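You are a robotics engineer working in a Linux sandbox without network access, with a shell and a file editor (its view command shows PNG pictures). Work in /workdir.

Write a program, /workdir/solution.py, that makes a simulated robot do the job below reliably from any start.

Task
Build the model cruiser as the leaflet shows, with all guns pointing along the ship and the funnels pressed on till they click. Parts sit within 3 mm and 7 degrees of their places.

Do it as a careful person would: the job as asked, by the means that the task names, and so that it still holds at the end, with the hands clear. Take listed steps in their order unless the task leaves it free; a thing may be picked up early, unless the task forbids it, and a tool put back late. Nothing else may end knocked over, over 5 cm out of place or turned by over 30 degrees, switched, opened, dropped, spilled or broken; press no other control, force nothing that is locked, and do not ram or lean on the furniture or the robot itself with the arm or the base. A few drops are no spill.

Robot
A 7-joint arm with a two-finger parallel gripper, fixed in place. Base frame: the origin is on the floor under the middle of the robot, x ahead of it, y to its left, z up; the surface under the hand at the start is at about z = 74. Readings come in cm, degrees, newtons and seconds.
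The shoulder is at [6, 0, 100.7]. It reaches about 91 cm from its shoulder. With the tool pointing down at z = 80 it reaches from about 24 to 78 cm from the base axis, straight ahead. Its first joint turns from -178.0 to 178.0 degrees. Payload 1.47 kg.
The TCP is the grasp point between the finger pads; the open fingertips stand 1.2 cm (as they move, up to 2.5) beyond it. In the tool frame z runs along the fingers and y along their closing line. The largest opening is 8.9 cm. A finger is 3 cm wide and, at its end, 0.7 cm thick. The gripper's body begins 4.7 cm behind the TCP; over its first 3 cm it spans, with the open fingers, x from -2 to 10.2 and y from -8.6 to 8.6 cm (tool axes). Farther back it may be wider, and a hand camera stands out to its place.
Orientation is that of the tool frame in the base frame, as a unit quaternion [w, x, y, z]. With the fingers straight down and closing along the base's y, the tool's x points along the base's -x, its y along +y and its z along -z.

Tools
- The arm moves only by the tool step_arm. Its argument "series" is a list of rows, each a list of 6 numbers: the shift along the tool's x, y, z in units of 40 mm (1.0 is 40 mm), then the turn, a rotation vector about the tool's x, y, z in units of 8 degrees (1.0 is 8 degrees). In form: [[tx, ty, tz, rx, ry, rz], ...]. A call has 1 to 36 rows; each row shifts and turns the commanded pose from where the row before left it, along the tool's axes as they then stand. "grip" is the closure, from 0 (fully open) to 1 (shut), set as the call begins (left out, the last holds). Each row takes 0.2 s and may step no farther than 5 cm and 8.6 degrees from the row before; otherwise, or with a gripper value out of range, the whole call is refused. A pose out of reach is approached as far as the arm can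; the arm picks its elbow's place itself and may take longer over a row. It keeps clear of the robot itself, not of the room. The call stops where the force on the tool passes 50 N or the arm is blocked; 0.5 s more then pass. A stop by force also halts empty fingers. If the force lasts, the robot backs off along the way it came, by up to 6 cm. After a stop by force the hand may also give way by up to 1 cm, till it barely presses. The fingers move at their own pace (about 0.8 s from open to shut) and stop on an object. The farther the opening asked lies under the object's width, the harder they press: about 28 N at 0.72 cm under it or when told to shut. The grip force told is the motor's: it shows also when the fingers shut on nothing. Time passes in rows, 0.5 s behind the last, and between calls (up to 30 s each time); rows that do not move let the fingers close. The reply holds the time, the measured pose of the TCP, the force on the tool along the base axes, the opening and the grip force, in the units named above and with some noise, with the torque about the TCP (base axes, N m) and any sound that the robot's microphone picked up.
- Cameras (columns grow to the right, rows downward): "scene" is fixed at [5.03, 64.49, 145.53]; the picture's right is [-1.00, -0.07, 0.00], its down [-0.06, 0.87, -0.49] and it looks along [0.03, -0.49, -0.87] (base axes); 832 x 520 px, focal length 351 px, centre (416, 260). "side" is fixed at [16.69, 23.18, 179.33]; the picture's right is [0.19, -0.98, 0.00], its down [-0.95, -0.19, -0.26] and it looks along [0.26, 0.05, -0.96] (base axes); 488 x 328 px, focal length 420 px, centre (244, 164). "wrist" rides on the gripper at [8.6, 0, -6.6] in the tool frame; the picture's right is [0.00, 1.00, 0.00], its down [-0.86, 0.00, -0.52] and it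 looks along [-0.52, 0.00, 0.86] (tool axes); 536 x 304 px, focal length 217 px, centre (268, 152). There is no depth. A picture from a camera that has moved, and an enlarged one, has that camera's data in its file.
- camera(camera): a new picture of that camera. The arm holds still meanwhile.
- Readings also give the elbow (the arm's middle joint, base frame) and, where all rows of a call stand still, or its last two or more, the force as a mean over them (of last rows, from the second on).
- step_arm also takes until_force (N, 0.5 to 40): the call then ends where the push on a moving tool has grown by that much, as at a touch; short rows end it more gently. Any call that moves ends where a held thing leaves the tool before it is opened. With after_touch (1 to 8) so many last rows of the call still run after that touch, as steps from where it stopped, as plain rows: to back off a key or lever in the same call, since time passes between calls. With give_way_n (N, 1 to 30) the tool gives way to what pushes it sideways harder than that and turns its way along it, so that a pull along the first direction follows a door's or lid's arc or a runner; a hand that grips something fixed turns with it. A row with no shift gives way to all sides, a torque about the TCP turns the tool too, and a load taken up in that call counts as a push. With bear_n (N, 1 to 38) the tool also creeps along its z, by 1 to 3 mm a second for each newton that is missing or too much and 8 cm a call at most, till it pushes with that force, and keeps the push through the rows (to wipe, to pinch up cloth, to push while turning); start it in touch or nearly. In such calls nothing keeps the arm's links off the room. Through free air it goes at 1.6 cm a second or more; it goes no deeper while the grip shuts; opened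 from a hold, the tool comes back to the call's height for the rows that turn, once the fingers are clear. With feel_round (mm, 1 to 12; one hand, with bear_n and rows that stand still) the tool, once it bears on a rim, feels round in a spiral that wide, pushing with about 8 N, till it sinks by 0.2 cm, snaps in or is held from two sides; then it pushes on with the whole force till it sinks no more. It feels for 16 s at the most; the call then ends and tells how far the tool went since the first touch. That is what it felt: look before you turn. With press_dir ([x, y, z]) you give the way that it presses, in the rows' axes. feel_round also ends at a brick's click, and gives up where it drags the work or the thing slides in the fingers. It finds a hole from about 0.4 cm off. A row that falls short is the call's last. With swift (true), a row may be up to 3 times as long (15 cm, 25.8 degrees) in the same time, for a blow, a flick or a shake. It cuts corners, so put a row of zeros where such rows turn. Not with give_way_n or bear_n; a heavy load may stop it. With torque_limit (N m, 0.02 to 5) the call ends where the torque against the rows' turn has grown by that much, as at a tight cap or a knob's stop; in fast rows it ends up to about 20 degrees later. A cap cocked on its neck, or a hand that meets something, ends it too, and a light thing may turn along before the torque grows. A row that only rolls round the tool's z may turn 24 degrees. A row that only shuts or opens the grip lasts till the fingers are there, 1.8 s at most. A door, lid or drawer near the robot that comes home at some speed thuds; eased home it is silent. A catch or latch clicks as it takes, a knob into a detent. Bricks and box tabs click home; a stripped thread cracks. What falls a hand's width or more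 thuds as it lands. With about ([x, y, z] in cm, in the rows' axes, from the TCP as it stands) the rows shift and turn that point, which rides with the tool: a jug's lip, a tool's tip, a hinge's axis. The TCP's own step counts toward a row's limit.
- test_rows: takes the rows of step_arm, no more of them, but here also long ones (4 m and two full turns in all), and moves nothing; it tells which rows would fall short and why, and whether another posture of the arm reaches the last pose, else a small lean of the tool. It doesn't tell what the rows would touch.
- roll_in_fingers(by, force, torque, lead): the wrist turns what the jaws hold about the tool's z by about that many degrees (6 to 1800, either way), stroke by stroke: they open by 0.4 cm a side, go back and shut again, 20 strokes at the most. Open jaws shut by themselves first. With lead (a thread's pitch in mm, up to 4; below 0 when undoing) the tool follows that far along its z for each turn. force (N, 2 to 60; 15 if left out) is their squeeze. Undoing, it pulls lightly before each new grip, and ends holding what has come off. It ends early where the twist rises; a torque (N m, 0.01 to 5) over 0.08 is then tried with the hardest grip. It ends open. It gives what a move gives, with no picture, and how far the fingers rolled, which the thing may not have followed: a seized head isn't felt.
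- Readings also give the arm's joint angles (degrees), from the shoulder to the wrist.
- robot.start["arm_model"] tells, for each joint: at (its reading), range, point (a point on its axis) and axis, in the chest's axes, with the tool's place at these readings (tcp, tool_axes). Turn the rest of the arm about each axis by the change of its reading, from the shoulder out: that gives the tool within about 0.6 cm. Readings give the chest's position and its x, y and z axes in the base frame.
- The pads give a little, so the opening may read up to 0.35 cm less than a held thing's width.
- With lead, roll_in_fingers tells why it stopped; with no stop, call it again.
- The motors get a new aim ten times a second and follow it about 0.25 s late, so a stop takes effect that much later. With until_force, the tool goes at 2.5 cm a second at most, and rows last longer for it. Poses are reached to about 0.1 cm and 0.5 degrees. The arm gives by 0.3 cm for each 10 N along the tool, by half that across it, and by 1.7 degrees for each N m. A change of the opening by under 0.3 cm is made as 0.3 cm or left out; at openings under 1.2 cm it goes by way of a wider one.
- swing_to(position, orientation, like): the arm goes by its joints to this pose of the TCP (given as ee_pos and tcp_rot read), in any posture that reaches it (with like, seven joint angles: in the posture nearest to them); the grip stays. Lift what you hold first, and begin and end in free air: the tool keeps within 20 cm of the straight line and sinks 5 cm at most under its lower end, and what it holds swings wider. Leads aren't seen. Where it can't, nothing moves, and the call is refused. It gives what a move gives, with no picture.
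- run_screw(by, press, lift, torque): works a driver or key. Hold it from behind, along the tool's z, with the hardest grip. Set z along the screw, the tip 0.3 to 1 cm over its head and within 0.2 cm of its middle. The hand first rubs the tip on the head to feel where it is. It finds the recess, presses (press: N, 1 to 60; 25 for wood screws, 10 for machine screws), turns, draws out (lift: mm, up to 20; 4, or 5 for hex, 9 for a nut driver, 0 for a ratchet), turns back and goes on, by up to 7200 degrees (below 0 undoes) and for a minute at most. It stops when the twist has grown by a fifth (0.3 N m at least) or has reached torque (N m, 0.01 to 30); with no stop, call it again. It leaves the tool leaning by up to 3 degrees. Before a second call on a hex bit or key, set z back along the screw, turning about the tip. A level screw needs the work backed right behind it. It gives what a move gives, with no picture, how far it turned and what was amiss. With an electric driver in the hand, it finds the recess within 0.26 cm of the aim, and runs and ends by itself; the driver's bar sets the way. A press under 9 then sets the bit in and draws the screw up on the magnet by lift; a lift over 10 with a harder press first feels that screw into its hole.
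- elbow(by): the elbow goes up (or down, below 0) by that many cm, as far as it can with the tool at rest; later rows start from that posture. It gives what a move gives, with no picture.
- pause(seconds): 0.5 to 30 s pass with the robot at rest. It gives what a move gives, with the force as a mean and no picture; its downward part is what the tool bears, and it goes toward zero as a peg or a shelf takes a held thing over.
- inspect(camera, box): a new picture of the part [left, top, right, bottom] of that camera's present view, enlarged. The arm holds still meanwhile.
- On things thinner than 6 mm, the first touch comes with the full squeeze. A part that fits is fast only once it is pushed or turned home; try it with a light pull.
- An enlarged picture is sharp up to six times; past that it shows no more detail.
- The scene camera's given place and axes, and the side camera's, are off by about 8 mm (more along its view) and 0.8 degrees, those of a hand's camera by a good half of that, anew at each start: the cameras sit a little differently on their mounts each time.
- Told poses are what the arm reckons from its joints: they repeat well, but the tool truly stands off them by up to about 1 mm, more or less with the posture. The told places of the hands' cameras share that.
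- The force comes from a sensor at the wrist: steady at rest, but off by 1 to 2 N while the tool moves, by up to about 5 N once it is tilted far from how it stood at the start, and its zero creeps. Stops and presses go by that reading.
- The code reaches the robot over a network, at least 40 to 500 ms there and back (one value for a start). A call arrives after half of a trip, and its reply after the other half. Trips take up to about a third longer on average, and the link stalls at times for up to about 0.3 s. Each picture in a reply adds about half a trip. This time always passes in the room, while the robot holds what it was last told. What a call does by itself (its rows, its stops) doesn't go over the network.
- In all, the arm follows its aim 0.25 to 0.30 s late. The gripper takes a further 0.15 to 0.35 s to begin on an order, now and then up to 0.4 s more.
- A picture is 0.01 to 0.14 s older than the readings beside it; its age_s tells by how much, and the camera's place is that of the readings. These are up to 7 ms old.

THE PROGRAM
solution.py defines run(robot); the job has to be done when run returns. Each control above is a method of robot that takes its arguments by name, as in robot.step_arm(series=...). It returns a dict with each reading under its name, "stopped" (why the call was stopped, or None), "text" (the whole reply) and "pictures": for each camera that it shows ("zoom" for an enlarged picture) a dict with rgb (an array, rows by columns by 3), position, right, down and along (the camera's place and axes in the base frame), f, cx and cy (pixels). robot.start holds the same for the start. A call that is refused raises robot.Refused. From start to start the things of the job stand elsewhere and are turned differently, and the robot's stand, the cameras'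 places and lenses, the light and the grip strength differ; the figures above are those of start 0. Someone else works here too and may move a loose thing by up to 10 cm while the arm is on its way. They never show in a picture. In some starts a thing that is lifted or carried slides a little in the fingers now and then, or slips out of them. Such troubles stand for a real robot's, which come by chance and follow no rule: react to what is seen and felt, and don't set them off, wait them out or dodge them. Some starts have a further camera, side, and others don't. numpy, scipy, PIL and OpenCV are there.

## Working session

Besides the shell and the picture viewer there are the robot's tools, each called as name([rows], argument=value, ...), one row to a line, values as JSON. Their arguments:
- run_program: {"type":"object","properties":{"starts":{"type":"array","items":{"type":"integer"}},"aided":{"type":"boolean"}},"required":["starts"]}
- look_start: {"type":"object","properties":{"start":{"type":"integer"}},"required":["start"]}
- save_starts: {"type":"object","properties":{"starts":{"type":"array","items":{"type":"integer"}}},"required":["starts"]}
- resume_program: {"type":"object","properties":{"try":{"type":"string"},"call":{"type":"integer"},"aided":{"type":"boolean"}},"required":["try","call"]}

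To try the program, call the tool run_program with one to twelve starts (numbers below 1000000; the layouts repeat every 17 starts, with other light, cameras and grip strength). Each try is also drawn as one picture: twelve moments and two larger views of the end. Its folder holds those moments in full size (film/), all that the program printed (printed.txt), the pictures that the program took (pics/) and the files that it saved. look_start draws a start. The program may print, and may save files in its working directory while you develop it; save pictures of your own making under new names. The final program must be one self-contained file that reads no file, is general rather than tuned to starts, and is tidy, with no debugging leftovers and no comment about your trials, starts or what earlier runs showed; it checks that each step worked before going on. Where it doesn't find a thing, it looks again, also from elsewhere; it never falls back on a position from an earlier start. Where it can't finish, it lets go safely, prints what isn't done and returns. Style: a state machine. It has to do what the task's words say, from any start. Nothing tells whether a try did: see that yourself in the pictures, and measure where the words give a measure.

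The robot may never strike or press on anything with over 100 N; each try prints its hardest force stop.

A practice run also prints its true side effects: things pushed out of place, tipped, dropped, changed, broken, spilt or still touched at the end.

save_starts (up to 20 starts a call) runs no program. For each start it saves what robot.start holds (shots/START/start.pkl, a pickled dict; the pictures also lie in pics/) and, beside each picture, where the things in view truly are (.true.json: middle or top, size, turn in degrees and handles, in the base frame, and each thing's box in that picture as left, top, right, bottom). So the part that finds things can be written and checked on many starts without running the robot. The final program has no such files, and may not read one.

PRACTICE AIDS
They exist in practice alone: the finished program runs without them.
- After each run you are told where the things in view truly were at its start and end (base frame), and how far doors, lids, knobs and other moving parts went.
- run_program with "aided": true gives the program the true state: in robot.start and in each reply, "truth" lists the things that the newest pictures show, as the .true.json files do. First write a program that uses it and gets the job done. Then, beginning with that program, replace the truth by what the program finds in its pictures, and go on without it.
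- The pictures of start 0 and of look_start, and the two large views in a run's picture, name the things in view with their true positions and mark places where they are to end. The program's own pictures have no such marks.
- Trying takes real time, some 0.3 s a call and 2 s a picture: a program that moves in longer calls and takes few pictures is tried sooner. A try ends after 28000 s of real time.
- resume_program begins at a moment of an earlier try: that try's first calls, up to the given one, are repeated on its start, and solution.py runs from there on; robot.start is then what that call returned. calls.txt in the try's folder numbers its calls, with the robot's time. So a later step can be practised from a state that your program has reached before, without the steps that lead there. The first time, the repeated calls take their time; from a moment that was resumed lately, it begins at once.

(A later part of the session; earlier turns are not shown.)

```bash
cd /workdir; cat dev/job.py
```

```text
# ---------------------------------------------------------------- the job

State = enum.Enum('State', 'FIND_HULL SURVEY CHOOSE SEARCH APPROACH GRASP CARRY RETHINK ALIGN FIND_AGAIN '
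                           'LOWER PRESS RELEASE CHECK INSPECT FINISH DONE')

SURVEY_POINTS = ((-20, 0), (-20, -20), (2, -20), (24, -20), (24, 0), (2, 0))  # on the table, in the hull's axes
SQUEEZE = 0.8  # how much narrower than a part the fingers are told to close
TOUCH = 5.0  # newtons
PRESSES = (24.0, 31.0, 38.0)  # newtons on a funnel, till it clicks
GIVE = 0.065  # cm that the arm gives for each newton
MOST_TRIES = 9  # of each seat

GRIP_MIDDLE = np.array([0.0, 0.0, 1.7])
FIRMLY_HELD = (0.1, 0.06, 0.08, 0.6, 1.2, 1.5)  # in the tool's axes
SLID = (0.5, 0.06, 0.4, 0.6, 8.0, 2.0)
SEATED = play(0.1, 0.1, 1.5, 4.0)

# Where a part is tried after it has landed on top of what it should go onto: along the line of sight, and across it.
RETRIES = [(0, 0), (0, 0), (0.14, 0), (-0.14, 0), (0, 0.14), (0, -0.14), (0.27, 0), (-0.27, 0)]


class Dropped(Exception):
    """The part has left the fingers."""


class Load:
    """A part in the fingers. If final, aim is its goal in the frame of its seat; else a pose on the mat."""

    def __init__(self, thing, width, in_hand, aim, final):
        self.thing, self.kind, self.width, self.aim, self.final = thing, thing.kind, width, aim, final
        self.gripped = self.in_hand = in_hand  # as it is known to have been gripped, and as it was last seen
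        self.target = None  # where its foot is to end, as last seen
        self.counts = collections.Counter()


def misplacement(kind, place, wanted):
    """How far a part is from a pose, in cm and in degrees."""
    off, middle = inv(wanted) @ place, kind.shape.middle * UP
    twist = 0 if kind.folds > 2 else wrap(heading(off[:, 0]) * kind.folds) / kind.folds
    return np.linalg.norm(apply(off, middle) - middle), math.hypot(twist, angle(off[:3, 2], UP))


def fit_in_hand(bench, kind, gripped, views):
    """Fits a held part to views from one tool pose. The fit has its pose in the hand, and tells if it has slid."""
    def fit_from(start, spread, fitter=surest_fit):
        part = Thing(kind, tool @ moved(gripped, GRIP_MIDDLE, start))
        fit = bench.fit(part, views, spread, FINE, fitter, tool @ pose(GRIP_MIDDLE))
        fit.in_hand, fit.slid = inv(tool) @ fit.place, spread is SLID
        return fit

    tool = views[0].tool
    firm = fit_from(np.zeros(6), FIRMLY_HELD)
    strained = (np.abs(firm.values[:6]) > 2.5 * np.array(FIRMLY_HELD)).any()
    if firm.match > 0.68 and not strained:
        return firm
    starts = [(x, 0, z, 0, 0, 0) for x in (-0.8, 0, 0.8) for z in (0, 0.8)] + [(0, 0, 0, 0, a, 0) for a in (-15, 15)]
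    slid = max((fit_from(start, SLID, Fit) for start in starts), key=lambda fit: fit.match)
    return slid if slid.match > firm.match + (-0.02 if strained else 0.08) else firm


class Builder:
    """The state machine: each state is the method of its name, and returns the next state."""

    def __init__(self, robot):
        self.robot, self.arm, self.bench = robot, Arm(robot), Bench()
        self.wide_view = None  # of the hull and all round it
        self.spots = np.zeros((0, 3))  # places on the mat
        self.seat = self.plan = self.load = None
        self.final = False  # whether the plan ends at the seat, not on the mat
        self.lost_at = None
        self.tries = collections.Counter()
        self.given_up = set()

    def run(self):
        state = State.FIND_HULL
        if RESUME: state = restore(self)  #DEV
        while state is not State.DONE:
            log('STATE', state.name, self.seat.name if self.seat else '', self.robot.calls)  #DEV
            if state is State.CHOOSE: checkpoint(self)  #DEV
            try:
                state = getattr(self, state.name.lower())()
            except Dropped:
                log('DROPPED', self.load.kind.name, state.name, self.held().middle, self.arm.heard)  #DEV
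                state, self.load = self.lose(self.held().middle), None
            except self.robot.Refused:
                log('REFUSED')  #DEV
                self.tries['refused'] += 1
                state = State.FINISH if self.tries['refused'] < 3 else State.DONE
        undone = [seat.name for seat in SEATS if seat.name not in self.built()]
        print('Not done: ' + '; '.join(undone) if undone else 'The cruiser is built.')

    # What the states share

    def built(self):
        """The hull and the parts that are in their seats, by name."""
        return {t.seat.name if t.seat else 'hull': t for t in self.bench.things if t.seat or t.kind is HULL}

    def loose(self, kind):
        return [t for t in self.bench.of_kind(kind) if not t.seat]

    def missing(self):
        kinds = [seat.kind for seat in SEATS] + [HOLDER]
        for thing in self.bench.things:
            if thing.kind in kinds:
                kinds.remove(thing.kind)
        return kinds

    def lose(self, point):
        """Begins a search for something that was last known near a point."""
        self.lost_at, self.tries['search'] = point, 0
        return State.SEARCH

    def seat_place(self, seat):
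        return self.built()[seat.base].place @ seat.offset

    def held(self):
        return Thing(self.load.kind, self.arm.pose @ self.load.in_hand)

    def goal(self):
        return self.seat_place(self.seat) @ self.load.aim if self.load.final else self.load.aim

    def height(self):
        return self.held().place[2, 3] - self.load.target[2]

    def check_load(self):
        if self.load and self.arm.opening < self.load.width - 0.4:
            raise Dropped

    def travel(self, goal):
        """Takes the hand and its load to a tool pose by a free route; False if it does not get there."""
        load = self.load and (self.load.kind.shape, self.load.in_hand)
        route = None if goal is None else self.bench.route(self.arm.polar(), polar(goal), self.arm.opening, load)
        if route is None:
            log('NO ROUTE', goal is None)  #DEV
            return False
        self.arm.follow(route)
        self.check_load()
        off = six_of(inv(self.arm.pose) @ goal)
        if not (np.linalg.norm(off[:3]) < 0.6 and np.linalg.norm(off[3:]) < 3): log('NOT THERE', off, Posture(goal).joints, self.arm.text)  #DEV
        return np.linalg.norm(off[:3]) < 0.6 and np.linalg.norm(off[3:]) < 3

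    def rise(self):
        """Takes the hand up into free air, and sets the arm's posture right there."""
        high = self.arm.polar()
        high[1:5] = np.clip(high[1], 42, 62), max(high[2], TABLE + 30), 0, 0
        high[5] = np.clip(high[5], -120, 120)
        if self.travel(from_polar(high)):
            self.arm.straighten()

    def overlook(self, point, distance=41, twist=0, lean=20, width=51):
        """A view of a point from above, square to the hull but for twist; None if the hand cannot get there."""
        twist += wrap(heading(self.bench.hull.place[:, 1]) - heading(point - SHOULDER))
        if self.travel(self.bench.viewpoint(point, distance, twist, lean, self.arm.opening)):
            return self.arm.look(point, width) if width else self.arm.look()
        return None

    def overlook_all(self, twist=0):
        frame = on_table(self.bench.hull)
        views = [self.overlook(apply(frame, (x, y, 0)), twist=twist) for x, y in SURVEY_POINTS]
        return [view for view in views if view]

    def move_ship(self, place):
        change = place @ inv(self.bench.hull.place)
        for thing in self.built().values():
            thing.place = change @ thing.place

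    def locate_base(self, seat, views, scene):
        """The pose of what a seat is on, as these near views show it; None if the ship is not as expected."""
        built, point = self.built(), self.seat_place(seat)[:3, 3]
        ship = scene.fit_together(built.values(), views, pose(point), play(0.15, 0.08, 0.15, 0.3), FINE)
        log('SHIP', ship.match, ship.values)  #DEV
        if ship.match < 0.55:
            return None
        base = Thing(built[seat.base].kind, ship.change @ built[seat.base].place)
        scene = scene.without(built[seat.base])
        if base.kind is MAST:
            fit = scene.fit(base, views, play(0.04, 0.02, 1.5, 0.1), FINE, frame=pose(base.place[:3, 3]))
        else:
            fit = scene.fit(base, views, play(0.04, 0.03, 0.15, 0.1 if base.kind is HULL else 0.7), FINE[2:], frame=pose(point))
        log('BASE', fit.match, fit.values)  #DEV
        if np.linalg.norm(ship.values[:2]) > 0.15 or abs(ship.values[5]) > 0.3:
            self.move_ship(moved(built['hull'].place, point, ship.values[:6] * (1, 1, 0, 0, 0, 1)))
        return fit.place

    def judge(self, thing):
        """Looks at a part that was put in its seat. The fit has its place on the ship, and tells if it sits right."""
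        seat, kind = thing.seat, thing.kind
        views = [self.arm.look(thing.middle, 3.5 * (thing.shape.radius + 1.2)), self.arm.look(thing.middle, 34)]
        dump('check', self, views)  #DEV
        base = self.locate_base(seat, views, self.bench)
        if base is None:
            return None
        wanted, scene = base @ seat.offset, self.bench.without(thing)
        expected = Thing(kind, wanted @ inv(self.seat_place(seat)) @ thing.place)
        fit = scene.fit(expected, views, SEATED, FINE)
        if fit.match < 0.7:
            fit = max(fit, scene.fit(expected, views, ANYHOW, (0.9,) + FINE), key=lambda f: f.match)
        distance, turned = misplacement(kind, fit.place, wanted)
        leaning = kind in (MAST, TUB) and angle((base if kind is TUB else fit.place)[:3, 2], UP) > 1.5
        fit.right = fit.match > 0.55 and distance < 0.24 and turned < 4.5 and not leaning
        log('CHECK', seat.name, fit.right, fit.match, fit.values, np.array([distance, turned])); keep('check', views[0], [Thing(kind, fit.place)], scene.things)  #DEV
        fit.place = self.seat_place(seat) @ inv(wanted) @ fit.place
        return fit

    # The states

    def find_hull(self):
        guesses = [find_hull(View(picture, opening=self.arm.opening if name == 'wrist' else None))
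                   for name, picture in self.robot.start['pictures'].items()]
        points = [place[:3, 3] - DECK * UP for score, place in sorted(guesses, key=lambda g: -g[0]) if score > 0.3]
        points += [from_polar((bearing, 60, TABLE, 0, 0, 0))[:3, 3] for bearing in (0, 40, 80, -40, -80)]
        for point in points:
            for _ in range(2):
                if not self.travel(self.bench.viewpoint(point, 46, 0, 20)):
                    break
                self.arm.straighten()
                self.wide_view = self.arm.look()
                score, place = find_hull(self.wide_view)
                if score < 0.48:
                    break
                if np.linalg.norm((place[:3, 3] - point)[:2]) < 8:
                    place = self.bench.fit(Thing(HULL, place), [self.wide_view], LEVEL, (1.2, 0.6, 0.4)).place
                    self.bench.things = [Thing(HULL, place)]
                    return State.SURVEY
                point = place[:3, 3] - DECK * UP
        return State.FINISH

    def survey(self):
        bench, hull = self.bench, self.bench.hull
        obstacles, self.spots = find_surroundings(self.wide_view, hull)
        bench.things += obstacles
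        views = self.overlook_all()
        self.arm.straighten()
        near = [self.overlook(apply(hull.place, (x, 0, 0)), 24, twist, 0, 28)
                for x, twist in ((-13, -110), (13, -110), (13, 110), (-13, 110))]
        of_hull = [view for view in [self.wide_view] + views + near
                   if view and view.shows(apply(hull.place, hull.shape.points)).mean() > 0.25]
        calibration = calibrate(hull, of_hull)
        if calibration is None:
            self.tries['survey'] += 1
            return State.FIND_HULL if self.tries['survey'] < 3 else State.FINISH
        hull.place, self.arm.mount = calibration
        for view in views + of_hull:
            view.remount(self.arm.mount)
        whites = [view.paints(hull).get('white', (None, 0)) for view in of_hull]
        bench.white = np.median([colour for colour, count in whites if count > 300], axis=0)
        find_things(bench, views, self.missing())
        return State.SEARCH if self.missing() else State.CHOOSE

    def choose(self):
        built = self.built()
        self.seat = seat = next((s for s in SEATS if s.name not in built and s.name not in self.given_up
                                 and s.base in built), None)
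        if seat is None:
            return State.INSPECT
        self.tries[seat.name] += 1
        parts = self.loose(seat.kind)
        goals, self.plan = seat_goals(seat.kind, self.seat_place(seat)), None
        for part in [p for p in parts if p.middle[2] > TABLE + DECK and p.kind is not MAST] or parts:
            self.plan = plan_move(self.bench, part, goals, self.plan.cost if self.plan else np.inf) or self.plan
        self.final = True
        for part in parts if not self.plan or self.plan.cost > 11 else ():
            most = self.plan.cost - 3 if self.plan else 20
            detour = plan_detour(self.bench, part, self.spots, lambda there: plan_move(self.bench.without(part), there, goals, most))
            if detour:
                self.plan, self.final = detour, False
                break
        if not self.plan or self.tries[seat.name] > MOST_TRIES:
            log('GIVEN UP', seat.name)  #DEV
            self.given_up.add(seat.name)
            return State.CHOOSE
        log('PLAN', show(self.plan), self.final)  #DEV
        return State.APPROACH

    def search(self):
        """Looks for what is missing: first round the place where it was lost, then everywhere."""
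        turn_of_search = self.tries['search']
        self.tries['search'] += 1
        if self.lost_at is not None and turn_of_search < 3:
            twist, distance, lean = ((0, 34, 20), (110, 28, 0), (-110, 28, 0))[turn_of_search]
            views = [view for view in [self.overlook(np.r_[self.lost_at[:2], TABLE], distance, twist, lean, 44)] if view]
        else:
            views = self.overlook_all(twist=(0, 60, -60)[turn_of_search % 3])
        dump('search', self, views)  #DEV
        for tumbled in (False, True):
            find_things(self.bench, views, self.missing(), tumbled)
        log('SEARCHED', [k.name for k in self.missing()])  #DEV
        return State.SEARCH if self.missing() and turn_of_search < 5 else State.CHOOSE

    def approach(self):
        arm, plan, thing = self.arm, self.plan, self.plan.thing
        if abs(arm.joints[2]) > 30:
            self.rise()
        stand = backed(plan.pick)
        if self.bench.in_view(thing, stand, plan.opening) < (0.3 if thing.kind in (DECKHOUSE, MAST) else 0.6):
            stand = self.bench.viewpoint(thing.middle, 22, polar(stand)[5], 0, plan.opening, thing)
        if plan.opening < arm.opening:
            arm.set_fingers(plan.opening)
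        if not self.travel(stand):
            self.rise()
            return State.CHOOSE
        arm.set_fingers(plan.opening)
        view = arm.look(thing.middle, 3.5 * (thing.shape.radius + 0.9))
        on_mat = abs(lowest(thing.shape, thing.place) - TABLE) < 0.15 and abs(thing.place[2, :3]).max() > 0.999
        spread = ON_TABLE if on_mat else IN_HOLDER if thing.kind is MAST and thing.place[2, 2] > 0.9 else ANYHOW
        fit = self.bench.fit(thing, [view], spread, FINE)
        log('SEEN', fit.score, fit.match, fit.values); keep('pick', view, [Thing(thing.kind, fit.place)], self.bench.without(thing).things)  #DEV
        if max(fit.score, 0.75 * fit.match) < CLEARLY:
            gone = [thing] + (self.bench.of_kind(HOLDER) + self.loose(MAST) if thing.kind is MAST else [])
            self.rise()
            self.bench = self.bench.without(*gone)
            return self.lose(thing.middle)
        change, thing.place = fit.place @ inv(thing.place), fit.place
        if fit.shift > 0.6 or fit.turn > 8:
            return State.CHOOSE
        self.plan = plan._replace(pick=change @ plan.pick)
        return State.GRASP

    def grasp(self):
        arm, plan = self.arm, self.plan
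        if np.abs(arm.pose - backed(plan.pick)).max() > 1 and not self.travel(backed(plan.pick)):
            return State.CHOOSE
        arm.straight(backed(plan.pick, 2.6), step=1.0)
        arm.straight(plan.pick, step=0.25, until_force=TOUCH)
        off = (inv(arm.pose) @ plan.pick)[:3, 3]
        if np.linalg.norm(off) < 0.25:
            arm.set_fingers(plan.width - SQUEEZE)
            off = (inv(arm.pose) @ plan.pick)[:3, 3]
            log('GRIP', arm.opening, plan.width, arm.squeeze, off)  #DEV
            if abs(arm.opening - plan.width) < 0.45:
                aim = inv(self.seat_place(self.seat)) @ plan.goal if self.final else plan.goal
                self.load = Load(plan.thing, arm.opening, shifted(plan.in_hand, off * (1, 0, 1)), aim, self.final)
                self.bench = self.bench.without(plan.thing)
                arm.shift(lift_of(plan.thing.kind) * UP, step=0.8)
                self.check_load()
                return State.CARRY
            arm.set_fingers(plan.opening)
        log('MISSED', off)  #DEV
        arm.straight(backed(arm.pose))
        return State.CHOOSE

    def carry(self):
        load = self.load
        load.counts['looks'] = 0
        if self.travel(shifted(self.goal() @ inv(load.in_hand), (load.kind.lead + HOVER) * UP)):
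            return State.ALIGN
        return State.RETHINK

    def rethink(self):
        """Finds another way to the seat for the part as it now lies in the hand, or else a place on the mat."""
        load, bench = self.load, self.bench
        load.counts['rethinks'] += 1
        if load.final and load.counts['rethinks'] < 3:
            goals = [(10 * up, shifted(place, up * UP)) for up in (0, 0.1, 0.2)
                     for _, place in seat_goals(load.kind, self.seat_place(self.seat))]
            goal = plan_release(bench, load.kind, load.in_hand, load.width, goals)
            if goal is not None:
                load.aim = inv(self.seat_place(self.seat)) @ goal
                return State.CARRY
        load.final = False
        for spot in free_spots(bench, self.held(), self.spots)[max(load.counts['rethinks'] - 3, 0):]:
            goals = [(4 * k + 8 * up, flat(*(spot + up * UP), yaw) @ rest) for k, rest in enumerate(rests(load.kind))
                     for up in (0, 0.3, 0.8) for yaw in range(0, 360, 30)]
            goals = [(cost, place) for cost, level in goals for _, place in seat_goals(load.kind, level)]
            load.aim = plan_release(bench, load.kind, load.in_hand, load.width, goals)
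            if load.aim is not None:
                return State.CARRY
        return State.FINISH

    def align(self):
        """Looks at the part in the fingers and at its seat, and brings the one just over the other."""
        arm, load, held = self.arm, self.load, self.held()
        kind, lead = load.kind, load.kind.lead if load.final else 0.0
        load.counts['looks'] += 1
        foot = held.place[:3, 3]
        views = [arm.look(foot if kind is MAST else (held.middle + foot + self.goal()[:3, 3] + lead * UP) / 3, 13),
                 arm.look(held.middle, 34)]
        self.check_load()
        dump('align', self, views)  #DEV
        fit = fit_in_hand(self.bench, kind, load.gripped, views)
        log('HELD', fit.match, fit.values)  #DEV
        if fit.slid: log('SLID', kind.name, six_of(shifted(fit.in_hand, -GRIP_MIDDLE) @ inv(shifted(load.gripped, -GRIP_MIDDLE))))  #DEV
        if fit.match < 0.45 and load.final:
            load.final = False
            return State.RETHINK
        load.in_hand = fit.in_hand
        held, goal = self.held(), self.goal()
        if fit.slid:
            load.gripped, tool = fit.in_hand, goal @ inv(fit.in_hand)
            room = tightness(self.bench, Thing(kind, goal), tool, load.width, load.width + LET_GO, lead + HOVER)
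            if not np.isfinite(Posture(tool).strain[0] + room):
                return State.RETHINK
        load.target = goal[:3, 3]
        if load.final:
            base = self.locate_base(self.seat, views, self.bench.plus(held))
            if base is None:
                return State.FIND_AGAIN
            goal = base @ self.seat.offset @ load.aim
            load.target = base[:3, 3] + self.seat.offset[:3, 3] if kind is TUB else goal[:3, 3]
            keep('align', views[0], [held, Thing(self.built()[self.seat.base].kind, base)], self.bench.without(self.built()[self.seat.base]).things)  #DEV

        entry = shifted(goal, lead * (goal[:3, 2] if kind is TUB else UP) + 0.5 * UP)
        error = np.linalg.norm((held.place[:3, 3] - entry[:3, 3])[:2])
        log('ERROR', error, six_of(inv(entry) @ held.place))  #DEV
        again = load.final and load.counts['looks'] < 6 and (load.counts['looks'] < 2 or error > 0.3)
        if again or not load.final or misplacement(HULL, held.place, entry)[1] > 0.7:
            arm.straight(entry @ inv(load.in_hand), step=0.5, until_force=2 * TOUCH)
            self.check_load()
        if again:
            return State.ALIGN
        sight = unit((foot - views[0].camera[:3, 3]) * (1, 1, 0))
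        self.centre(entry[:3, 3] + RETRIES[load.counts['landings'] % len(RETRIES)] @ np.array([sight, np.cross(UP, sight)]))
        return State.LOWER

    def centre(self, point):
        """Shifts the hand on the level till the foot of its load is over a point."""
        for _ in range(3):
            error = (point - self.held().place[:3, 3]) * (1, 1, 0)
            if np.abs(error).max() > 0.06:
                self.arm.shift(error)
        self.check_load()
        log('LEFT', (point - self.held().place[:3, 3])[:2])  #DEV

    def find_again(self):
        """Looks for the ship where it is not as expected."""
        self.tries['find again'] += 1
        twist = 40 * (self.tries['find again'] % 3 - 1)
        view = self.overlook(self.bench.hull.place[:3, 3] - DECK * UP, 46, twist, 20, None)
        score, place = find_hull(view) if view else (0, None)
        if score > 0.3:
            self.move_ship(place)
            fit = self.bench.fit_together(self.built().values(), [view], pose(place[:3, 3]), LEVEL, (1.2, 0.6, 0.4, 0.2))
            self.move_ship(fit.change @ place)
        log('FOUND AGAIN', score, six_of(self.bench.hull.place))  #DEV
        return State.RETHINK if self.load else State.CHOOSE

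    def lower(self):
        """Sets the part down, and tells from the height of the touch whether it has gone onto its seat."""
        arm, load = self.arm, self.load
        kind, lead = load.kind, load.kind.lead
        if kind is TUB and load.final and arm.shift(-2 * UP, step=0.1, until_force=TOUCH):
            self.centre(load.target)
        arm.shift(-(self.height() + 0.3) * UP, step=0.1, until_force=TOUCH)
        self.check_load()
        height = self.height()
        log('DOWN', height, arm.force, bool(arm.stopped), sound(arm.text))  #DEV
        if not load.final:
            return State.RELEASE
        if height < (0.3 if kind is FUNNEL else min(0.4 * lead, 0.35)):
            return State.PRESS if kind is FUNNEL else State.RELEASE
        load.counts['landings'] += 1
        if lead < 1 and height < lead + 0.5:
            # The touch shows how far off the part was misjudged along the line of sight.
            ray = self.held().middle - (arm.pose @ CAMERA)[:3, 3]
            excess = height - np.clip(height, lead - 0.15, lead)
            load.gripped = load.in_hand = shifted(load.in_hand, -excess / ray[2] * ray @ arm.pose[:3, :3])
        arm.shift(max(lead + 0.5 - self.height() + GIVE * arm.force[2], 0.3) * UP, step=0.5)
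        self.check_load()
        if load.counts['landings'] < len(RETRIES):
            load.counts['looks'] = 1
            return State.ALIGN
        load.final = False
        return State.RETHINK

    def press(self):
        """Pushes a funnel home, harder each time, till it is heard to click."""
        arm = self.arm
        for push in PRESSES:
            arm.shift(-1.3 * GIVE * push * UP, step=0.1, until_force=push - max(arm.force[2], 0))
            self.check_load()
            log('PRESS', self.height(), arm.force, bool(arm.stopped), arm.heard, sound(arm.text))  #DEV
            if 'snap' in arm.heard or 'click' in arm.heard:
                return State.RELEASE
        return State.RELEASE

    def release(self):
        arm, load, thing = self.arm, self.load, self.load.thing
        if arm.force[2] > 3:
            arm.shift(GIVE * (arm.force[2] - 1.5) * UP, step=0.3)
        thing.place, self.load = self.held().place, None
        self.bench.things.append(thing)
        if thing.kind in (MAST, TUB):  # a mast has to come to rest upright before the fingers leave it
            arm.set_fingers(load.width + 0.3)
            arm.wait(1.0)
        arm.set_fingers(load.width + LET_GO)
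        arm.straight(backed(arm.pose, 1.5), backed(arm.pose), step=1.0)
        if load.final:
            thing.seat, thing.place = self.seat, self.seat_place(self.seat) @ flat(0, 0, 0, heading(load.aim[:, 0]))
            return State.CHECK
        thing.place = shifted(load.aim, (TABLE - lowest(thing.shape, load.aim)) * UP)
        return State.CHOOSE

    def check(self):
        """Makes sure that the part sits right, in doubt also from another side; if not, it counts as loose again."""
        thing, arm = self.built()[self.seat.name], self.arm
        fits = [self.judge(thing)]
        for twist in (90, -90):
            if not (fits[-1] and fits[-1].right) and sum(fit is not None for fit in fits) < 2:
                if self.travel(self.bench.viewpoint(thing.middle, 20, wrap(arm.polar()[5] + twist), 0, arm.opening, thing)):
                    fits.append(self.judge(thing))
        fit = max((fit for fit in fits if fit), key=lambda f: f.match + 0.1 * f.right, default=None)
        if fit is None:
            return State.FIND_AGAIN
        if fit.right or thing.kind is FUNNEL:
            return State.CHOOSE
        log('WRONG', self.seat.name)  #DEV
        thing.seat, thing.place = None, fit.place
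        if fit.match > 0.6:
            return State.CHOOSE
        self.rise()
        self.bench = self.bench.without(thing)
        return self.lose(thing.middle)

    def inspect(self):
        return State.FINISH

    def finish(self):
        if self.load:
            self.arm.shift((TABLE - lowest(self.load.kind.shape, self.held().place)) * UP, step=0.4, until_force=TOUCH)
            self.load.final, self.load.aim = False, self.held().place
            self.release()
        self.rise()
        return State.DONE


def run(robot):
    robot = Counting(robot)  #DEV
    Builder(robot).run()
```

```bash
cd /workdir; cat dev/head.py dev/debug.py dev/geom.py dev/models.py
```

```text
import collections
import enum
import functools
import itertools
import math

import cv2
import numpy as np
from scipy import fft, ndimage, optimize, spatial
from scipy.spatial.transform import Rotation

import pickle, time, re  #DEV
np.set_printoptions(precision=2, suppress=True, linewidth=200)  #DEV
LOG = open('log.txt', 'w')  #DEV
def log(*a):  #DEV
    print('%6.1f' % time.process_time(), *[round(x, 3) if isinstance(x, float) else x for x in a], file=LOG, flush=True)  #DEV
def sound(t):  #DEV
    return ' | '.join(l for l in t.split('\n') if re.search('sound|hear|click|thud|short|felt|sank', l))  #DEV
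def show(p):  #DEV
    a, b = Posture(p.pick), Posture(p.goal @ inv(p.in_hand))  #DEV
    return '%s cost %.1f w %.1f/%.1f lean %.0f %.0f str %.1f %.1f tw %.0f %.0f tilt %.1f pad %s at %s' % (p.thing.kind.name, p.cost, p.width, p.opening, a.lean[0], b.lean[0], a.stretch[0], b.stretch[0], a.joints[0, 6], b.joints[0, 6], angle(p.goal[:3, 2], UP), p.in_hand[:3, 3].round(1), p.thing.middle)  #DEV
KEPT = [0]  #DEV
def keep(name, view, things, others):  #DEV
    im = (255 * (view.image[:, :, ::-1].clip(0, 255) / 255.) ** .7).astype('u1')  #DEV
    for k, t in enumerate(things):  #DEV
        s = view.sighting(t.shape, t.place, [o for o in list(things) + list(others) if o is not t])  #DEV
        for u, v in s.samples()[1]: cv2.circle(im, (int(round(u * 8)), int(round(v * 8))), 5, (255, 255, 0) if k else (255, 0, 255), -1, cv2.LINE_AA, 3)  #DEV
    KEPT[0] += 1; cv2.imwrite('k%03d_%s.jpg' % (KEPT[0], name), im); log('   kept', KEPT[0])  #DEV
DUMPS = [0]  #DEV
def dump(name, b, views):  #DEV
    DUMPS[0] += 1; log('   dump', DUMPS[0])  #DEV
    pickle.dump(dict(plain(b), pose=b.arm.pose, load=b.load and dict(b.load.__dict__, thing=None, kind=b.load.kind.name), seat=b.seat.name if b.seat else None,  #DEV
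        views=[(v.tool, v.f, v.centre, v.opening, cv2.imencode('.png', v.raw)[1]) for v in views]), open('d%03d_%s.pkl' % (DUMPS[0], name), 'wb'))  #DEV
RESUME = None  #DEV
class Counting:  #DEV
    def __init__(self, robot):  #DEV
        self.real, self.calls, self.Refused, self.start = robot, 0, robot.Refused, robot.start  #DEV
        if RESUME: self.start = dict(robot.pause(seconds=0.5), pictures={'wrist': dict(rgb=np.zeros((304, 536, 3)), f=216.8, cx=268., cy=152.)})  #DEV
    def __getattr__(self, name):  #DEV
        def call(**k):  #DEV
            self.calls += 1  #DEV
            return getattr(self.real, name)(**k)  #DEV
        return call  #DEV
def plain(b):  #DEV
    T = [(t.kind.name, t.place, t.seat.name if t.seat else None, [s.__dict__ for s in t.shape.solids] if t.kind.name == 'obstacle' else None) for t in b.bench.things]  #DEV
    return dict(things=T, white=b.bench.white, mount=b.arm.mount, spots=b.spots, tries=b.tries, given_up=b.given_up)  #DEV
def things_of(d):  #DEV
    out = []  #DEV
    for name, place, seat, solids in d['things']:  #DEV
        if solids:  #DEV
            S = [Solid.__new__(Solid) for _ in solids]  #DEV
            for s, x in zip(S, solids): s.__dict__.update(x)  #DEV
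            out.append(obstacle(place, *S))  #DEV
        else:  #DEV
            out.append(Thing(next(k for k in KINDS + (HULL,) if k.name == name), place)); out[-1].seat = next((s for s in SEATS if s.name == seat), None)  #DEV
    return out  #DEV
def checkpoint(b):  #DEV
    pickle.dump(plain(b), open('c%04d.pkl' % b.robot.calls, 'wb'))  #DEV
def restore(b):  #DEV
    d = pickle.loads(RESUME)  #DEV
    b.bench, b.arm.mount, b.spots, b.tries, b.given_up = Bench(things_of(d), d['white']), d['mount'], d['spots'], d['tries'], d['given_up']  #DEV
    return State.CHOOSE  #DEV
# ---------------------------------------------------------------- geometry

DEG = math.pi / 180
UP = np.array([0.0, 0.0, 1.0])


def unit(v):
    v = np.asarray(v, float)
    return v / (np.linalg.norm(v, axis=-1, keepdims=True) + 1e-12)


def turn(axis, degrees):
    return Rotation.from_rotvec(unit(axis) * degrees * DEG).as_matrix()


def pose(position=(0, 0, 0), rotation=None):
    T = np.eye(4)
    T[:3, 3] = position
    if rotation is not None:
        T[:3, :3] = rotation
    return T


def flat(x, y, z, yaw=0.0):
    return pose((x, y, z), turn(UP, yaw))


def inv(T):
    return pose(-T[:3, :3].T @ T[:3, 3], T[:3, :3].T)


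def apply(T, points):
    return np.asarray(points, float) @ T[:3, :3].T + T[:3, 3]


def shifted(T, by):
    return pose(T[:3, 3] + by, T[:3, :3])


def nudge(six):
    """The pose for a shift (cm) and a rotation vector (degrees)."""
    return pose(six[:3], Rotation.from_rotvec(np.asarray(six[3:]) * DEG).as_matrix())


def moved(T, pivot, six):
    """A pose turned about a point and then shifted, both in the outer frame's axes."""
    return shifted(nudge(six) @ shifted(T, -pivot), pivot)


def six_of(T):
    return np.r_[T[:3, 3], Rotation.from_matrix(T[:3, :3]).as_rotvec() / DEG]


def heading(v):
    return math.atan2(v[1], v[0]) / DEG


def angle(a, b):
    return math.acos(float(np.clip(unit(a) @ unit(b), -1, 1))) / DEG


def wrap(degrees):
    return (degrees + 180.0) % 360.0 - 180.0


def circle(r, n=24):
    a = np.arange(n) * 2 * math.pi / n
    return np.c_[r * np.cos(a), r * np.sin(a)]


def rectangle(a, b):
    return np.array([(a, -b), (a, b), (-a, b), (-a, -b)], float)


def mirrored(half):
    """A closed outline from its half with y >= 0, given from +x to -x."""
    return np.array(list(half) + [(x, -y) for x, y in half[::-1] if y > 0], float)


class Solid:
    """A convex body made of outlines stacked along z, with its edges and face planes."""

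    def __init__(self, layers, place=None, paint=None, seen=True):
        rings = np.array([np.c_[xy, np.full(len(xy), z)] for xy, z in layers])
        after = np.roll(rings, -1, axis=1)
        side = unit(np.cross(after[1:] - rings[:-1], rings[1:] - after[:-1]))
        cap = np.broadcast_to(UP, (1,) + side.shape[1:])
        level = np.concatenate([-cap, side, cap])
        edges = [np.stack([rings, after, level[:-1], level[1:]], 2),
                 np.stack([rings[:-1], rings[1:], side, np.roll(side, 1, axis=1)], 2)]
        edges = np.concatenate([e.reshape(-1, 4, 3) for e in edges])
        normals = np.concatenate([side.reshape(-1, 3), [-UP, UP]])
        place = np.eye(4) if place is None else place
        self.edges = edges @ place[:3, :3].T
        self.edges[:, :2] += place[:3, 3]
        self.corners = apply(place, rings.reshape(-1, 3))
        self.normals = normals @ place[:3, :3].T
        self.offsets = (self.corners @ self.normals.T).max(0)
        self.low, self.high = self.corners.min(0), self.corners.max(0)
        self.paint, self.seen = paint, seen

    def gap(self, points):
        """A lower bound of the distance to each point, below 0 inside."""
        return (points @ self.normals.T - self.offsets).max(1)

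    def hides(self, eye, points):
        ray = eye - points
        near, far = (self.low - 0.01 - points) / (ray + 1e-9), (self.high + 0.01 - points) / (ray + 1e-9)
        maybe = np.minimum(near, far).max(1).clip(0) < np.maximum(near, far).min(1).clip(None, 1)
        if maybe.any():
            rate = ray[maybe] @ self.normals.T + 1e-9
            t = (self.offsets - 0.012 - points[maybe] @ self.normals.T) / rate
            maybe[maybe] = np.where(rate < 0, t, 0).max(1).clip(0) < np.where(rate > 0, t, 1).min(1).clip(None, 1)
        return maybe


def prism(outline, low, high, place=None, paint=None, seen=True):
    return Solid([(outline, low), (outline, high)], place, paint, seen)


def lathe(profile, place=None, paint=None, n=24, seen=True):
    return Solid([(circle(r, n), z) for r, z in profile], place, paint, seen)


def box(low, high, paint=None, seen=False):
    (x0, y0, z0), (x1, y1, z1) = np.minimum(low, high), np.maximum(low, high)
    return prism(np.array([(x1, y0), (x1, y1), (x0, y1), (x0, y0)]), z0, z1, None, paint, seen)


def mark(outline, z, place=None, facing=1):
    """The edges of a figure that is drawn on a face."""
    ring = np.c_[outline, np.full(len(outline), z)]
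    normal = np.broadcast_to(facing * UP, ring.shape)
    edges = np.stack([ring, np.roll(ring, -1, axis=0), normal, normal], 1)
    if place is not None:
        edges = edges @ place[:3, :3].T
        edges[:, :2] += place[:3, 3]
    return edges


class Shape:
    """Solids and marks, with points along the edges that a camera can see."""

    def __init__(self, solids, marks=(), spacing=0.12):
        self.solids = solids
        self.corners = np.concatenate([s.corners for s in solids])
        self.low, self.high = self.corners.min(0), self.corners.max(0)
        self.middle = (self.low + self.high) / 2
        self.radius = np.linalg.norm(self.corners - self.middle, axis=1).max()
        edges = np.concatenate([s.edges for s in solids if s.seen] + list(marks) + [np.zeros((0, 4, 3))])
        run = edges[:, 1] - edges[:, 0]
        counts = np.ceil(np.linalg.norm(run, axis=1) / spacing).astype(int)
        index = np.repeat(np.arange(len(edges)), counts)
        share = (np.arange(len(index)) - (np.cumsum(counts) - counts)[index] + 0.5) / counts[index]
        self.points = edges[index, 0] + run[index] * share[:, None]
        self.tangents = unit(run[index])
        self.lengths = np.linalg.norm(run[index], axis=1) / counts[index]
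        self.faces = edges[index, 2:]
        bend = (self.faces[:, 0] * self.faces[:, 1]).sum(1)
        self.sharp = (bend < 0.6) | (bend > 0.999999)
        self.outward = unit(self.faces.sum(1)) * (bend <= 0.999999)[:, None]

    def cloud(self):
        """Points along all edges, for keeping clear of the shape."""
        edges = np.concatenate([s.edges for s in self.solids])
        counts = 2 + (np.linalg.norm(edges[:, 1] - edges[:, 0], axis=1) / 0.3).astype(int)
        points = np.concatenate([np.linspace(e[0], e[1], n) for e, n in zip(edges, counts)])
        return points[np.unique((points / 0.25).round(), axis=0, return_index=True)[1]]

    def hides(self, eye, points):
        hidden = np.zeros(len(points), bool)
        if (np.linalg.norm(np.cross(unit(points - eye), self.middle - eye), axis=1) < self.radius).any():
            for solid in self.solids:
                hidden |= solid.hides(eye, points)
        return hidden

    def visible(self, eye):
        """Indices of the edge points in sight from eye (in the shape's frame)."""
        front = np.einsum('nkj,nj->nk', self.faces, eye - self.points) > 0
        index = np.flatnonzero((front[:, 0] ^ front[:, 1]) | (front.all(1) & self.sharp))
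        return index[~self.hides(eye, self.points[index])] if len(self.solids) > 1 else index

    def gap(self, points, within=2.0):
        """The least distance to the points, as far as it is under within."""
        least = within
        points = points[((points > self.low - within) & (points < self.high + within)).all(1)]
        for solid in self.solids if len(points) else ():
            near = points[((points > solid.low - least) & (points < solid.high + least)).all(1)] \
                if least > 0 else points[((points > solid.low) & (points < solid.high)).all(1)]
            if len(near):
                least = min(least, solid.gap(near).min())
        return least


def gap_between(a, place_a, b, place_b, within):
    """The distance between two placed shapes, as far as it is under within."""
    T = inv(place_a) @ place_b
    least = a.gap(apply(T, b.cloud), within)
    return b.gap(apply(inv(T), a.cloud), least) if least > 0 else least


# ---------------------------------------------------------------- the kit
# A part's frame has its origin in the middle of its foot, z up and x toward the stern.

TABLE = 74.0
DECK = 7.0  # above the table

# Where the pads may close: the closing line's heading, its middle (x, y), the width there,
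# the range of z that they may touch, and how much worse it is than the plainest grip.
Grip = collections.namedtuple('Grip', 'heading middle width span cost')

# The paints as logarithms against white: least and most lightness, red over green, blue over green.
PAINTS = {'white': (-0.3, 0.5, 0.0, -0.02), 'grey': (-1.15, -0.3, 0.02, 0.02), 'wood': (-1.0, -0.1, 0.24, -0.37),
          'yellow': (-1.3, -0.3, 0.35, -0.87), 'black': (-3.0, -1.2, 0.08, -0.18)}


class Kind:
    """A sort of thing. folds: in how many turns about z it looks the same; lead: the height of what it goes onto."""

    def __init__(self, name, shape, grips=(), folds=1, lead=0.0):
        self.name, self.shape, self.grips, self.folds, self.lead = name, shape, grips, folds, lead


def oval(a, b):
    points = circle(1.0, 16).round(9)
    return np.sign(points) * np.abs(points) ** 0.8 * (a, b)


def stud(a, b, low, high, chamfer, place=None):
    return Solid([(rectangle(a, b), 0), (rectangle(a, b), low), (rectangle(a - chamfer, b - chamfer), high)],
                 place, 'grey')


def peg(x, y, z=0.0):
    return lathe([(0.24, 0), (0.24, 0.4), (0.125, 0.6)], pose((x, y, z)), 'grey', 12)


def all_round(width, span):
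    return [Grip(a, (0, 0), width, span, 0.0) for a in range(0, 180, 15)]


def turret(name, a, b, height, guns, gun_height, mantlet, muzzle, slants):
    body = oval(a, b)
    solids = [prism(body, 0, height, paint='grey')]
    for y in guns:
        gun = pose((0, y, gun_height), turn((0, 1, 0), -88))
        solids += [lathe([(0.3, a - 0.1), (0.24, mantlet)], gun, n=12),
                   lathe([(0.18, mantlet), (0.125, muzzle)], gun, n=12),
                   lathe([(0.21, 0), (0.21, 0.16)], pose((0.2, y, height)), n=12)]
    grips = [Grip(90, (0, 0), 2 * b, (0, height), 0.0),
             Grip(0, ((a - muzzle) / 2, 0), a + muzzle, (gun_height - 0.3, height), 5.0)]
    for slant, cost in slants:
        width = np.ptp(body @ (math.sin(slant * DEG), math.cos(slant * DEG)))
        grips += [Grip(90 + side * slant, (0, 0), width, (0, height), cost) for side in (-1, 1)]
    return Kind(name, Shape(solids), grips, 1, 0.6)


def lifeboat():
    quarter = [(2.66, 0), (2.13, 0.4), (1.46, 0.625), (0.71, 0.758)]
    rim = mirrored(quarter + [(0, 0.795)] + [(-x, y) for x, y in quarter[::-1]])
    solids = [prism(rim * (0.98, 0.985), 0, 1.08),
              Solid([(rim * (0.99, 1), 1.08), (rim, 1.19), (rim * (0.76, 0.06), 1.5)], paint='white')]
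    grips = [Grip(90, (0, 0), 1.6, (0, 1.2), 0.0), Grip(0, (0, 0), 5.3, (0, 1.2), 3.0)]
    return Kind('lifeboat', Shape(solids), grips, 2, 0.4)


def deckhouse():
    def outline(inset):
        end = [(11.17 - inset, 0.55 - 0.3 * inset), (10.79 - 0.7 * inset, 1.25 - 0.65 * inset),
               (10.19 - 0.45 * inset, 1.94 - inset)]
        return mirrored(end + [(-x, y) for x, y in end[::-1]])

    solids = [prism(outline(0), 0, 2.19, paint='wood'), stud(0.7, 0.8, 0.35, 0.5, 0.1, pose((-8.6, 0, 2.19))),
              prism(rectangle(0.76, 0.9), 0, 0.56, pose((9.65, 0, 2.19)))]
    solids += [lathe([(0.69, 0), (0.69, 0.44), (0.58, 0.6)], pose((x, 0, 2.19)), 'grey') for x in FUNNEL_SEATS]
    grips = [Grip(90, (x, 0), 3.88, (0, 2.19), 0.15 * abs(x)) for x in (0, -4.7, 4.7)]
    grips += [Grip(0, (x + 2.25, 0), 5.88, (2.25, 2.7), 4.0) for x in FUNNEL_SEATS[:2]]  # across two funnel stubs
    return Kind('deckhouse', Shape(solids, [mark(outline(0.138), 2.19)], 0.2), grips, 1, 0.6)


def bridge():
    def outline(inset):
        return mirrored([(1.6 - inset, 2.6 - inset), (-0.4 + 0.42 * inset, 2.6 - inset),
                         (-1.9 + inset, 1.0 - 0.42 * inset)])

    solids = [prism(outline(0), 0, 1.59, paint='wood'), stud(0.4, 0.7, 0.35, 0.5, 0.1, pose((0, 0, 1.59)))]
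    grips = [Grip(0, (-0.15, 0), 3.5, (0, 1.59), 0.0), Grip(90, (0.4, 0), 5.2, (0, 1.59), 0.3)]
    return Kind('bridge', Shape(solids, [mark(outline(0.138), 1.59)]), grips, 1, 0.5)


def wheelhouse():
    solids = [prism(rectangle(1.0, 1.3), 0, 1.6),
              prism(rectangle(1.08, 1.38), 1.6, 1.7, paint='white')]
    grips = [Grip(0, (0, 0), 2.14, (0, 1.7), 0.0), Grip(90, (0, 0), 2.74, (0, 1.7), 0.2)]
    return Kind('wheelhouse', Shape(solids), grips, 2, 0.5)


def funnel():
    solids = [lathe([(1.2, 0), (1.2, 4.4)], paint='yellow', n=32),
              lathe([(1.24, 4.4), (1.24, 5.4)], paint='black', n=32)]
    marks = [mark(circle(0.73), 0, facing=-1), mark(circle(1.04), 5.4)]
    return Kind('funnel', Shape(solids, marks), all_round(2.4, (2.0, 4.4)), 24, 0.6)


def mast():
    solids = [lathe([(0.24, 0), (0.345, 0.2), (0.345, 8.2)], paint='yellow', n=16),
              lathe([(0.19, 8.2), (0.19, 11.6), (0.07, 12.2)], paint='black', n=16)]
    return Kind('mast', Shape(solids), all_round(0.69, (5.8, 8.2)), 24, 1.6)


def lookout_tub():
    solids = [lathe([(0.77, 0), (1.1, 0.22), (1.1, 1.23)], paint='white')]
    marks = [mark(circle(0.235, 12), 1.0), mark(circle(0.235, 12), 0, facing=-1)]
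    return Kind('lookout tub', Shape(solids, marks), all_round(2.15, (0.22, 1.23)), 24, 4.0)


def hull():
    half = [(25.1, 0), (24.9, 0.55), (24.5, 1.02), (24, 1.43), (23, 2.02), (22, 2.47), (21, 2.82), (20, 3.13),
            (18, 3.58), (16, 3.91), (14, 4.15), (12, 4.33), (8, 4.53), (4, 4.61), (0, 4.62), (-4, 4.6),
            (-8, 4.47), (-10, 4.33), (-12, 4.14), (-14, 3.85), (-16, 3.47), (-18, 2.98), (-20, 2.36),
            (-21, 1.99), (-22, 1.58), (-23, 1.13), (-24, 0.62), (-25.1, 0)]
    solids = [prism(mirrored(half), -DECK, 0, paint='wood', seen=False), box((-20.5, -5.2, -DECK), (21, 5.2, 1 - DECK)),
              peg(-7, 0), peg(8.5, 0)]
    marks = [mark(mirrored(half), 0)]
    for side in (-1, 1):
        solids += [peg(-8, 3.3 * side), peg(8, 3.3 * side), peg(17.6 * side, 0, 0.4),
                   stud(0.9, 0.21, 0.28, 0.4, 0.1, pose((0, 3.4 * side, 0))),
                   lathe([(1.6, 0), (1.6, 0.4)], pose((17.6 * side, 0, 0)), 'white', 32),
                   lathe([(0.7, 0), (0.7, 1.6)], pose((13.1 * side, 0, 0)), 'yellow')]
        marks.append(mark(circle(0.365), 1.6, pose((13.1 * side, 0, 0))))
    return Kind('hull', Shape(solids, marks, 0.25))


def holder():
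    solids = [prism(rectangle(2.1, 4.35), 0, 0.3), prism(rectangle(1.8, 4.0), 0.3, 2.5, paint='wood')]
    return Kind('mast holder', Shape(solids, spacing=0.2), folds=2)


FUNNEL_SEATS = (-3.5, 1.0, 5.5)
FUNNEL_LYING = 1.125  # the height of its axis
MAST_HOLES = (pose((0, -2.4, 0.4)), pose((0, 2.4, 0.4)))
SMALL_TURRET = turret('small turret', 1.1, 0.95, 1.45, [0], 0.85, 1.5, 3.2, [(28, 1.5)])
TWIN_TURRET = turret('twin turret', 1.9, 1.5, 1.67, [-0.55, 0.55], 0.96, 2.3, 5.19, [(26, 2.5)])
LIFEBOAT, DECKHOUSE, BRIDGE, WHEELHOUSE = lifeboat(), deckhouse(), bridge(), wheelhouse()
FUNNEL, MAST, TUB, HULL, HOLDER = funnel(), mast(), lookout_tub(), hull(), holder()
KINDS = (SMALL_TURRET, LIFEBOAT, TWIN_TURRET, DECKHOUSE, BRIDGE, WHEELHOUSE, FUNNEL, MAST, TUB, HOLDER)

# The leaflet's steps: each seat is a kind of part, the seat or hull that it stands on, and where.
Seat = collections.namedtuple('Seat', 'name kind base offset')
SEATS = [
    Seat('fore small turret, port', SMALL_TURRET, 'hull', flat(-8, -3.3, 0)),
    Seat('fore small turret, starboard', SMALL_TURRET, 'hull', flat(-8, 3.3, 0)),
    Seat('aft small turret, port', SMALL_TURRET, 'hull', flat(8, -3.3, 0, 180)),
    Seat('aft small turret, starboard', SMALL_TURRET, 'hull', flat(8, 3.3, 0, 180)),
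    Seat('port lifeboat', LIFEBOAT, 'hull', flat(0, -3.4, 0)),
    Seat('starboard lifeboat', LIFEBOAT, 'hull', flat(0, 3.4, 0)),
    Seat('fore twin turret', TWIN_TURRET, 'hull', flat(-17.6, 0, 0.4)),
    Seat('aft twin turret', TWIN_TURRET, 'hull', flat(17.6, 0, 0.4, 180)),
    Seat('deckhouse', DECKHOUSE, 'hull', flat(0, 0, 0)),
    Seat('bridge', BRIDGE, 'deckhouse', flat(-8.6, 0, 2.19)),
    Seat('wheelhouse', WHEELHOUSE, 'bridge', flat(0, 0, 1.59)),
    Seat('fore funnel', FUNNEL, 'deckhouse', flat(FUNNEL_SEATS[0], 0, 2.19)),
    Seat('middle funnel', FUNNEL, 'deckhouse', flat(FUNNEL_SEATS[1], 0, 2.19)),
    Seat('aft funnel', FUNNEL, 'deckhouse', flat(FUNNEL_SEATS[2], 0, 2.19)),
    Seat('fore mast', MAST, 'hull', flat(-13.1, 0, 0)),
    Seat('aft mast', MAST, 'hull', flat(13.1, 0, 0)),
    Seat('fore lookout tub', TUB, 'fore mast', flat(0, 0, 8.2)),
    Seat('aft lookout tub', TUB, 'aft mast', flat(0, 0, 8.2)),
]
```

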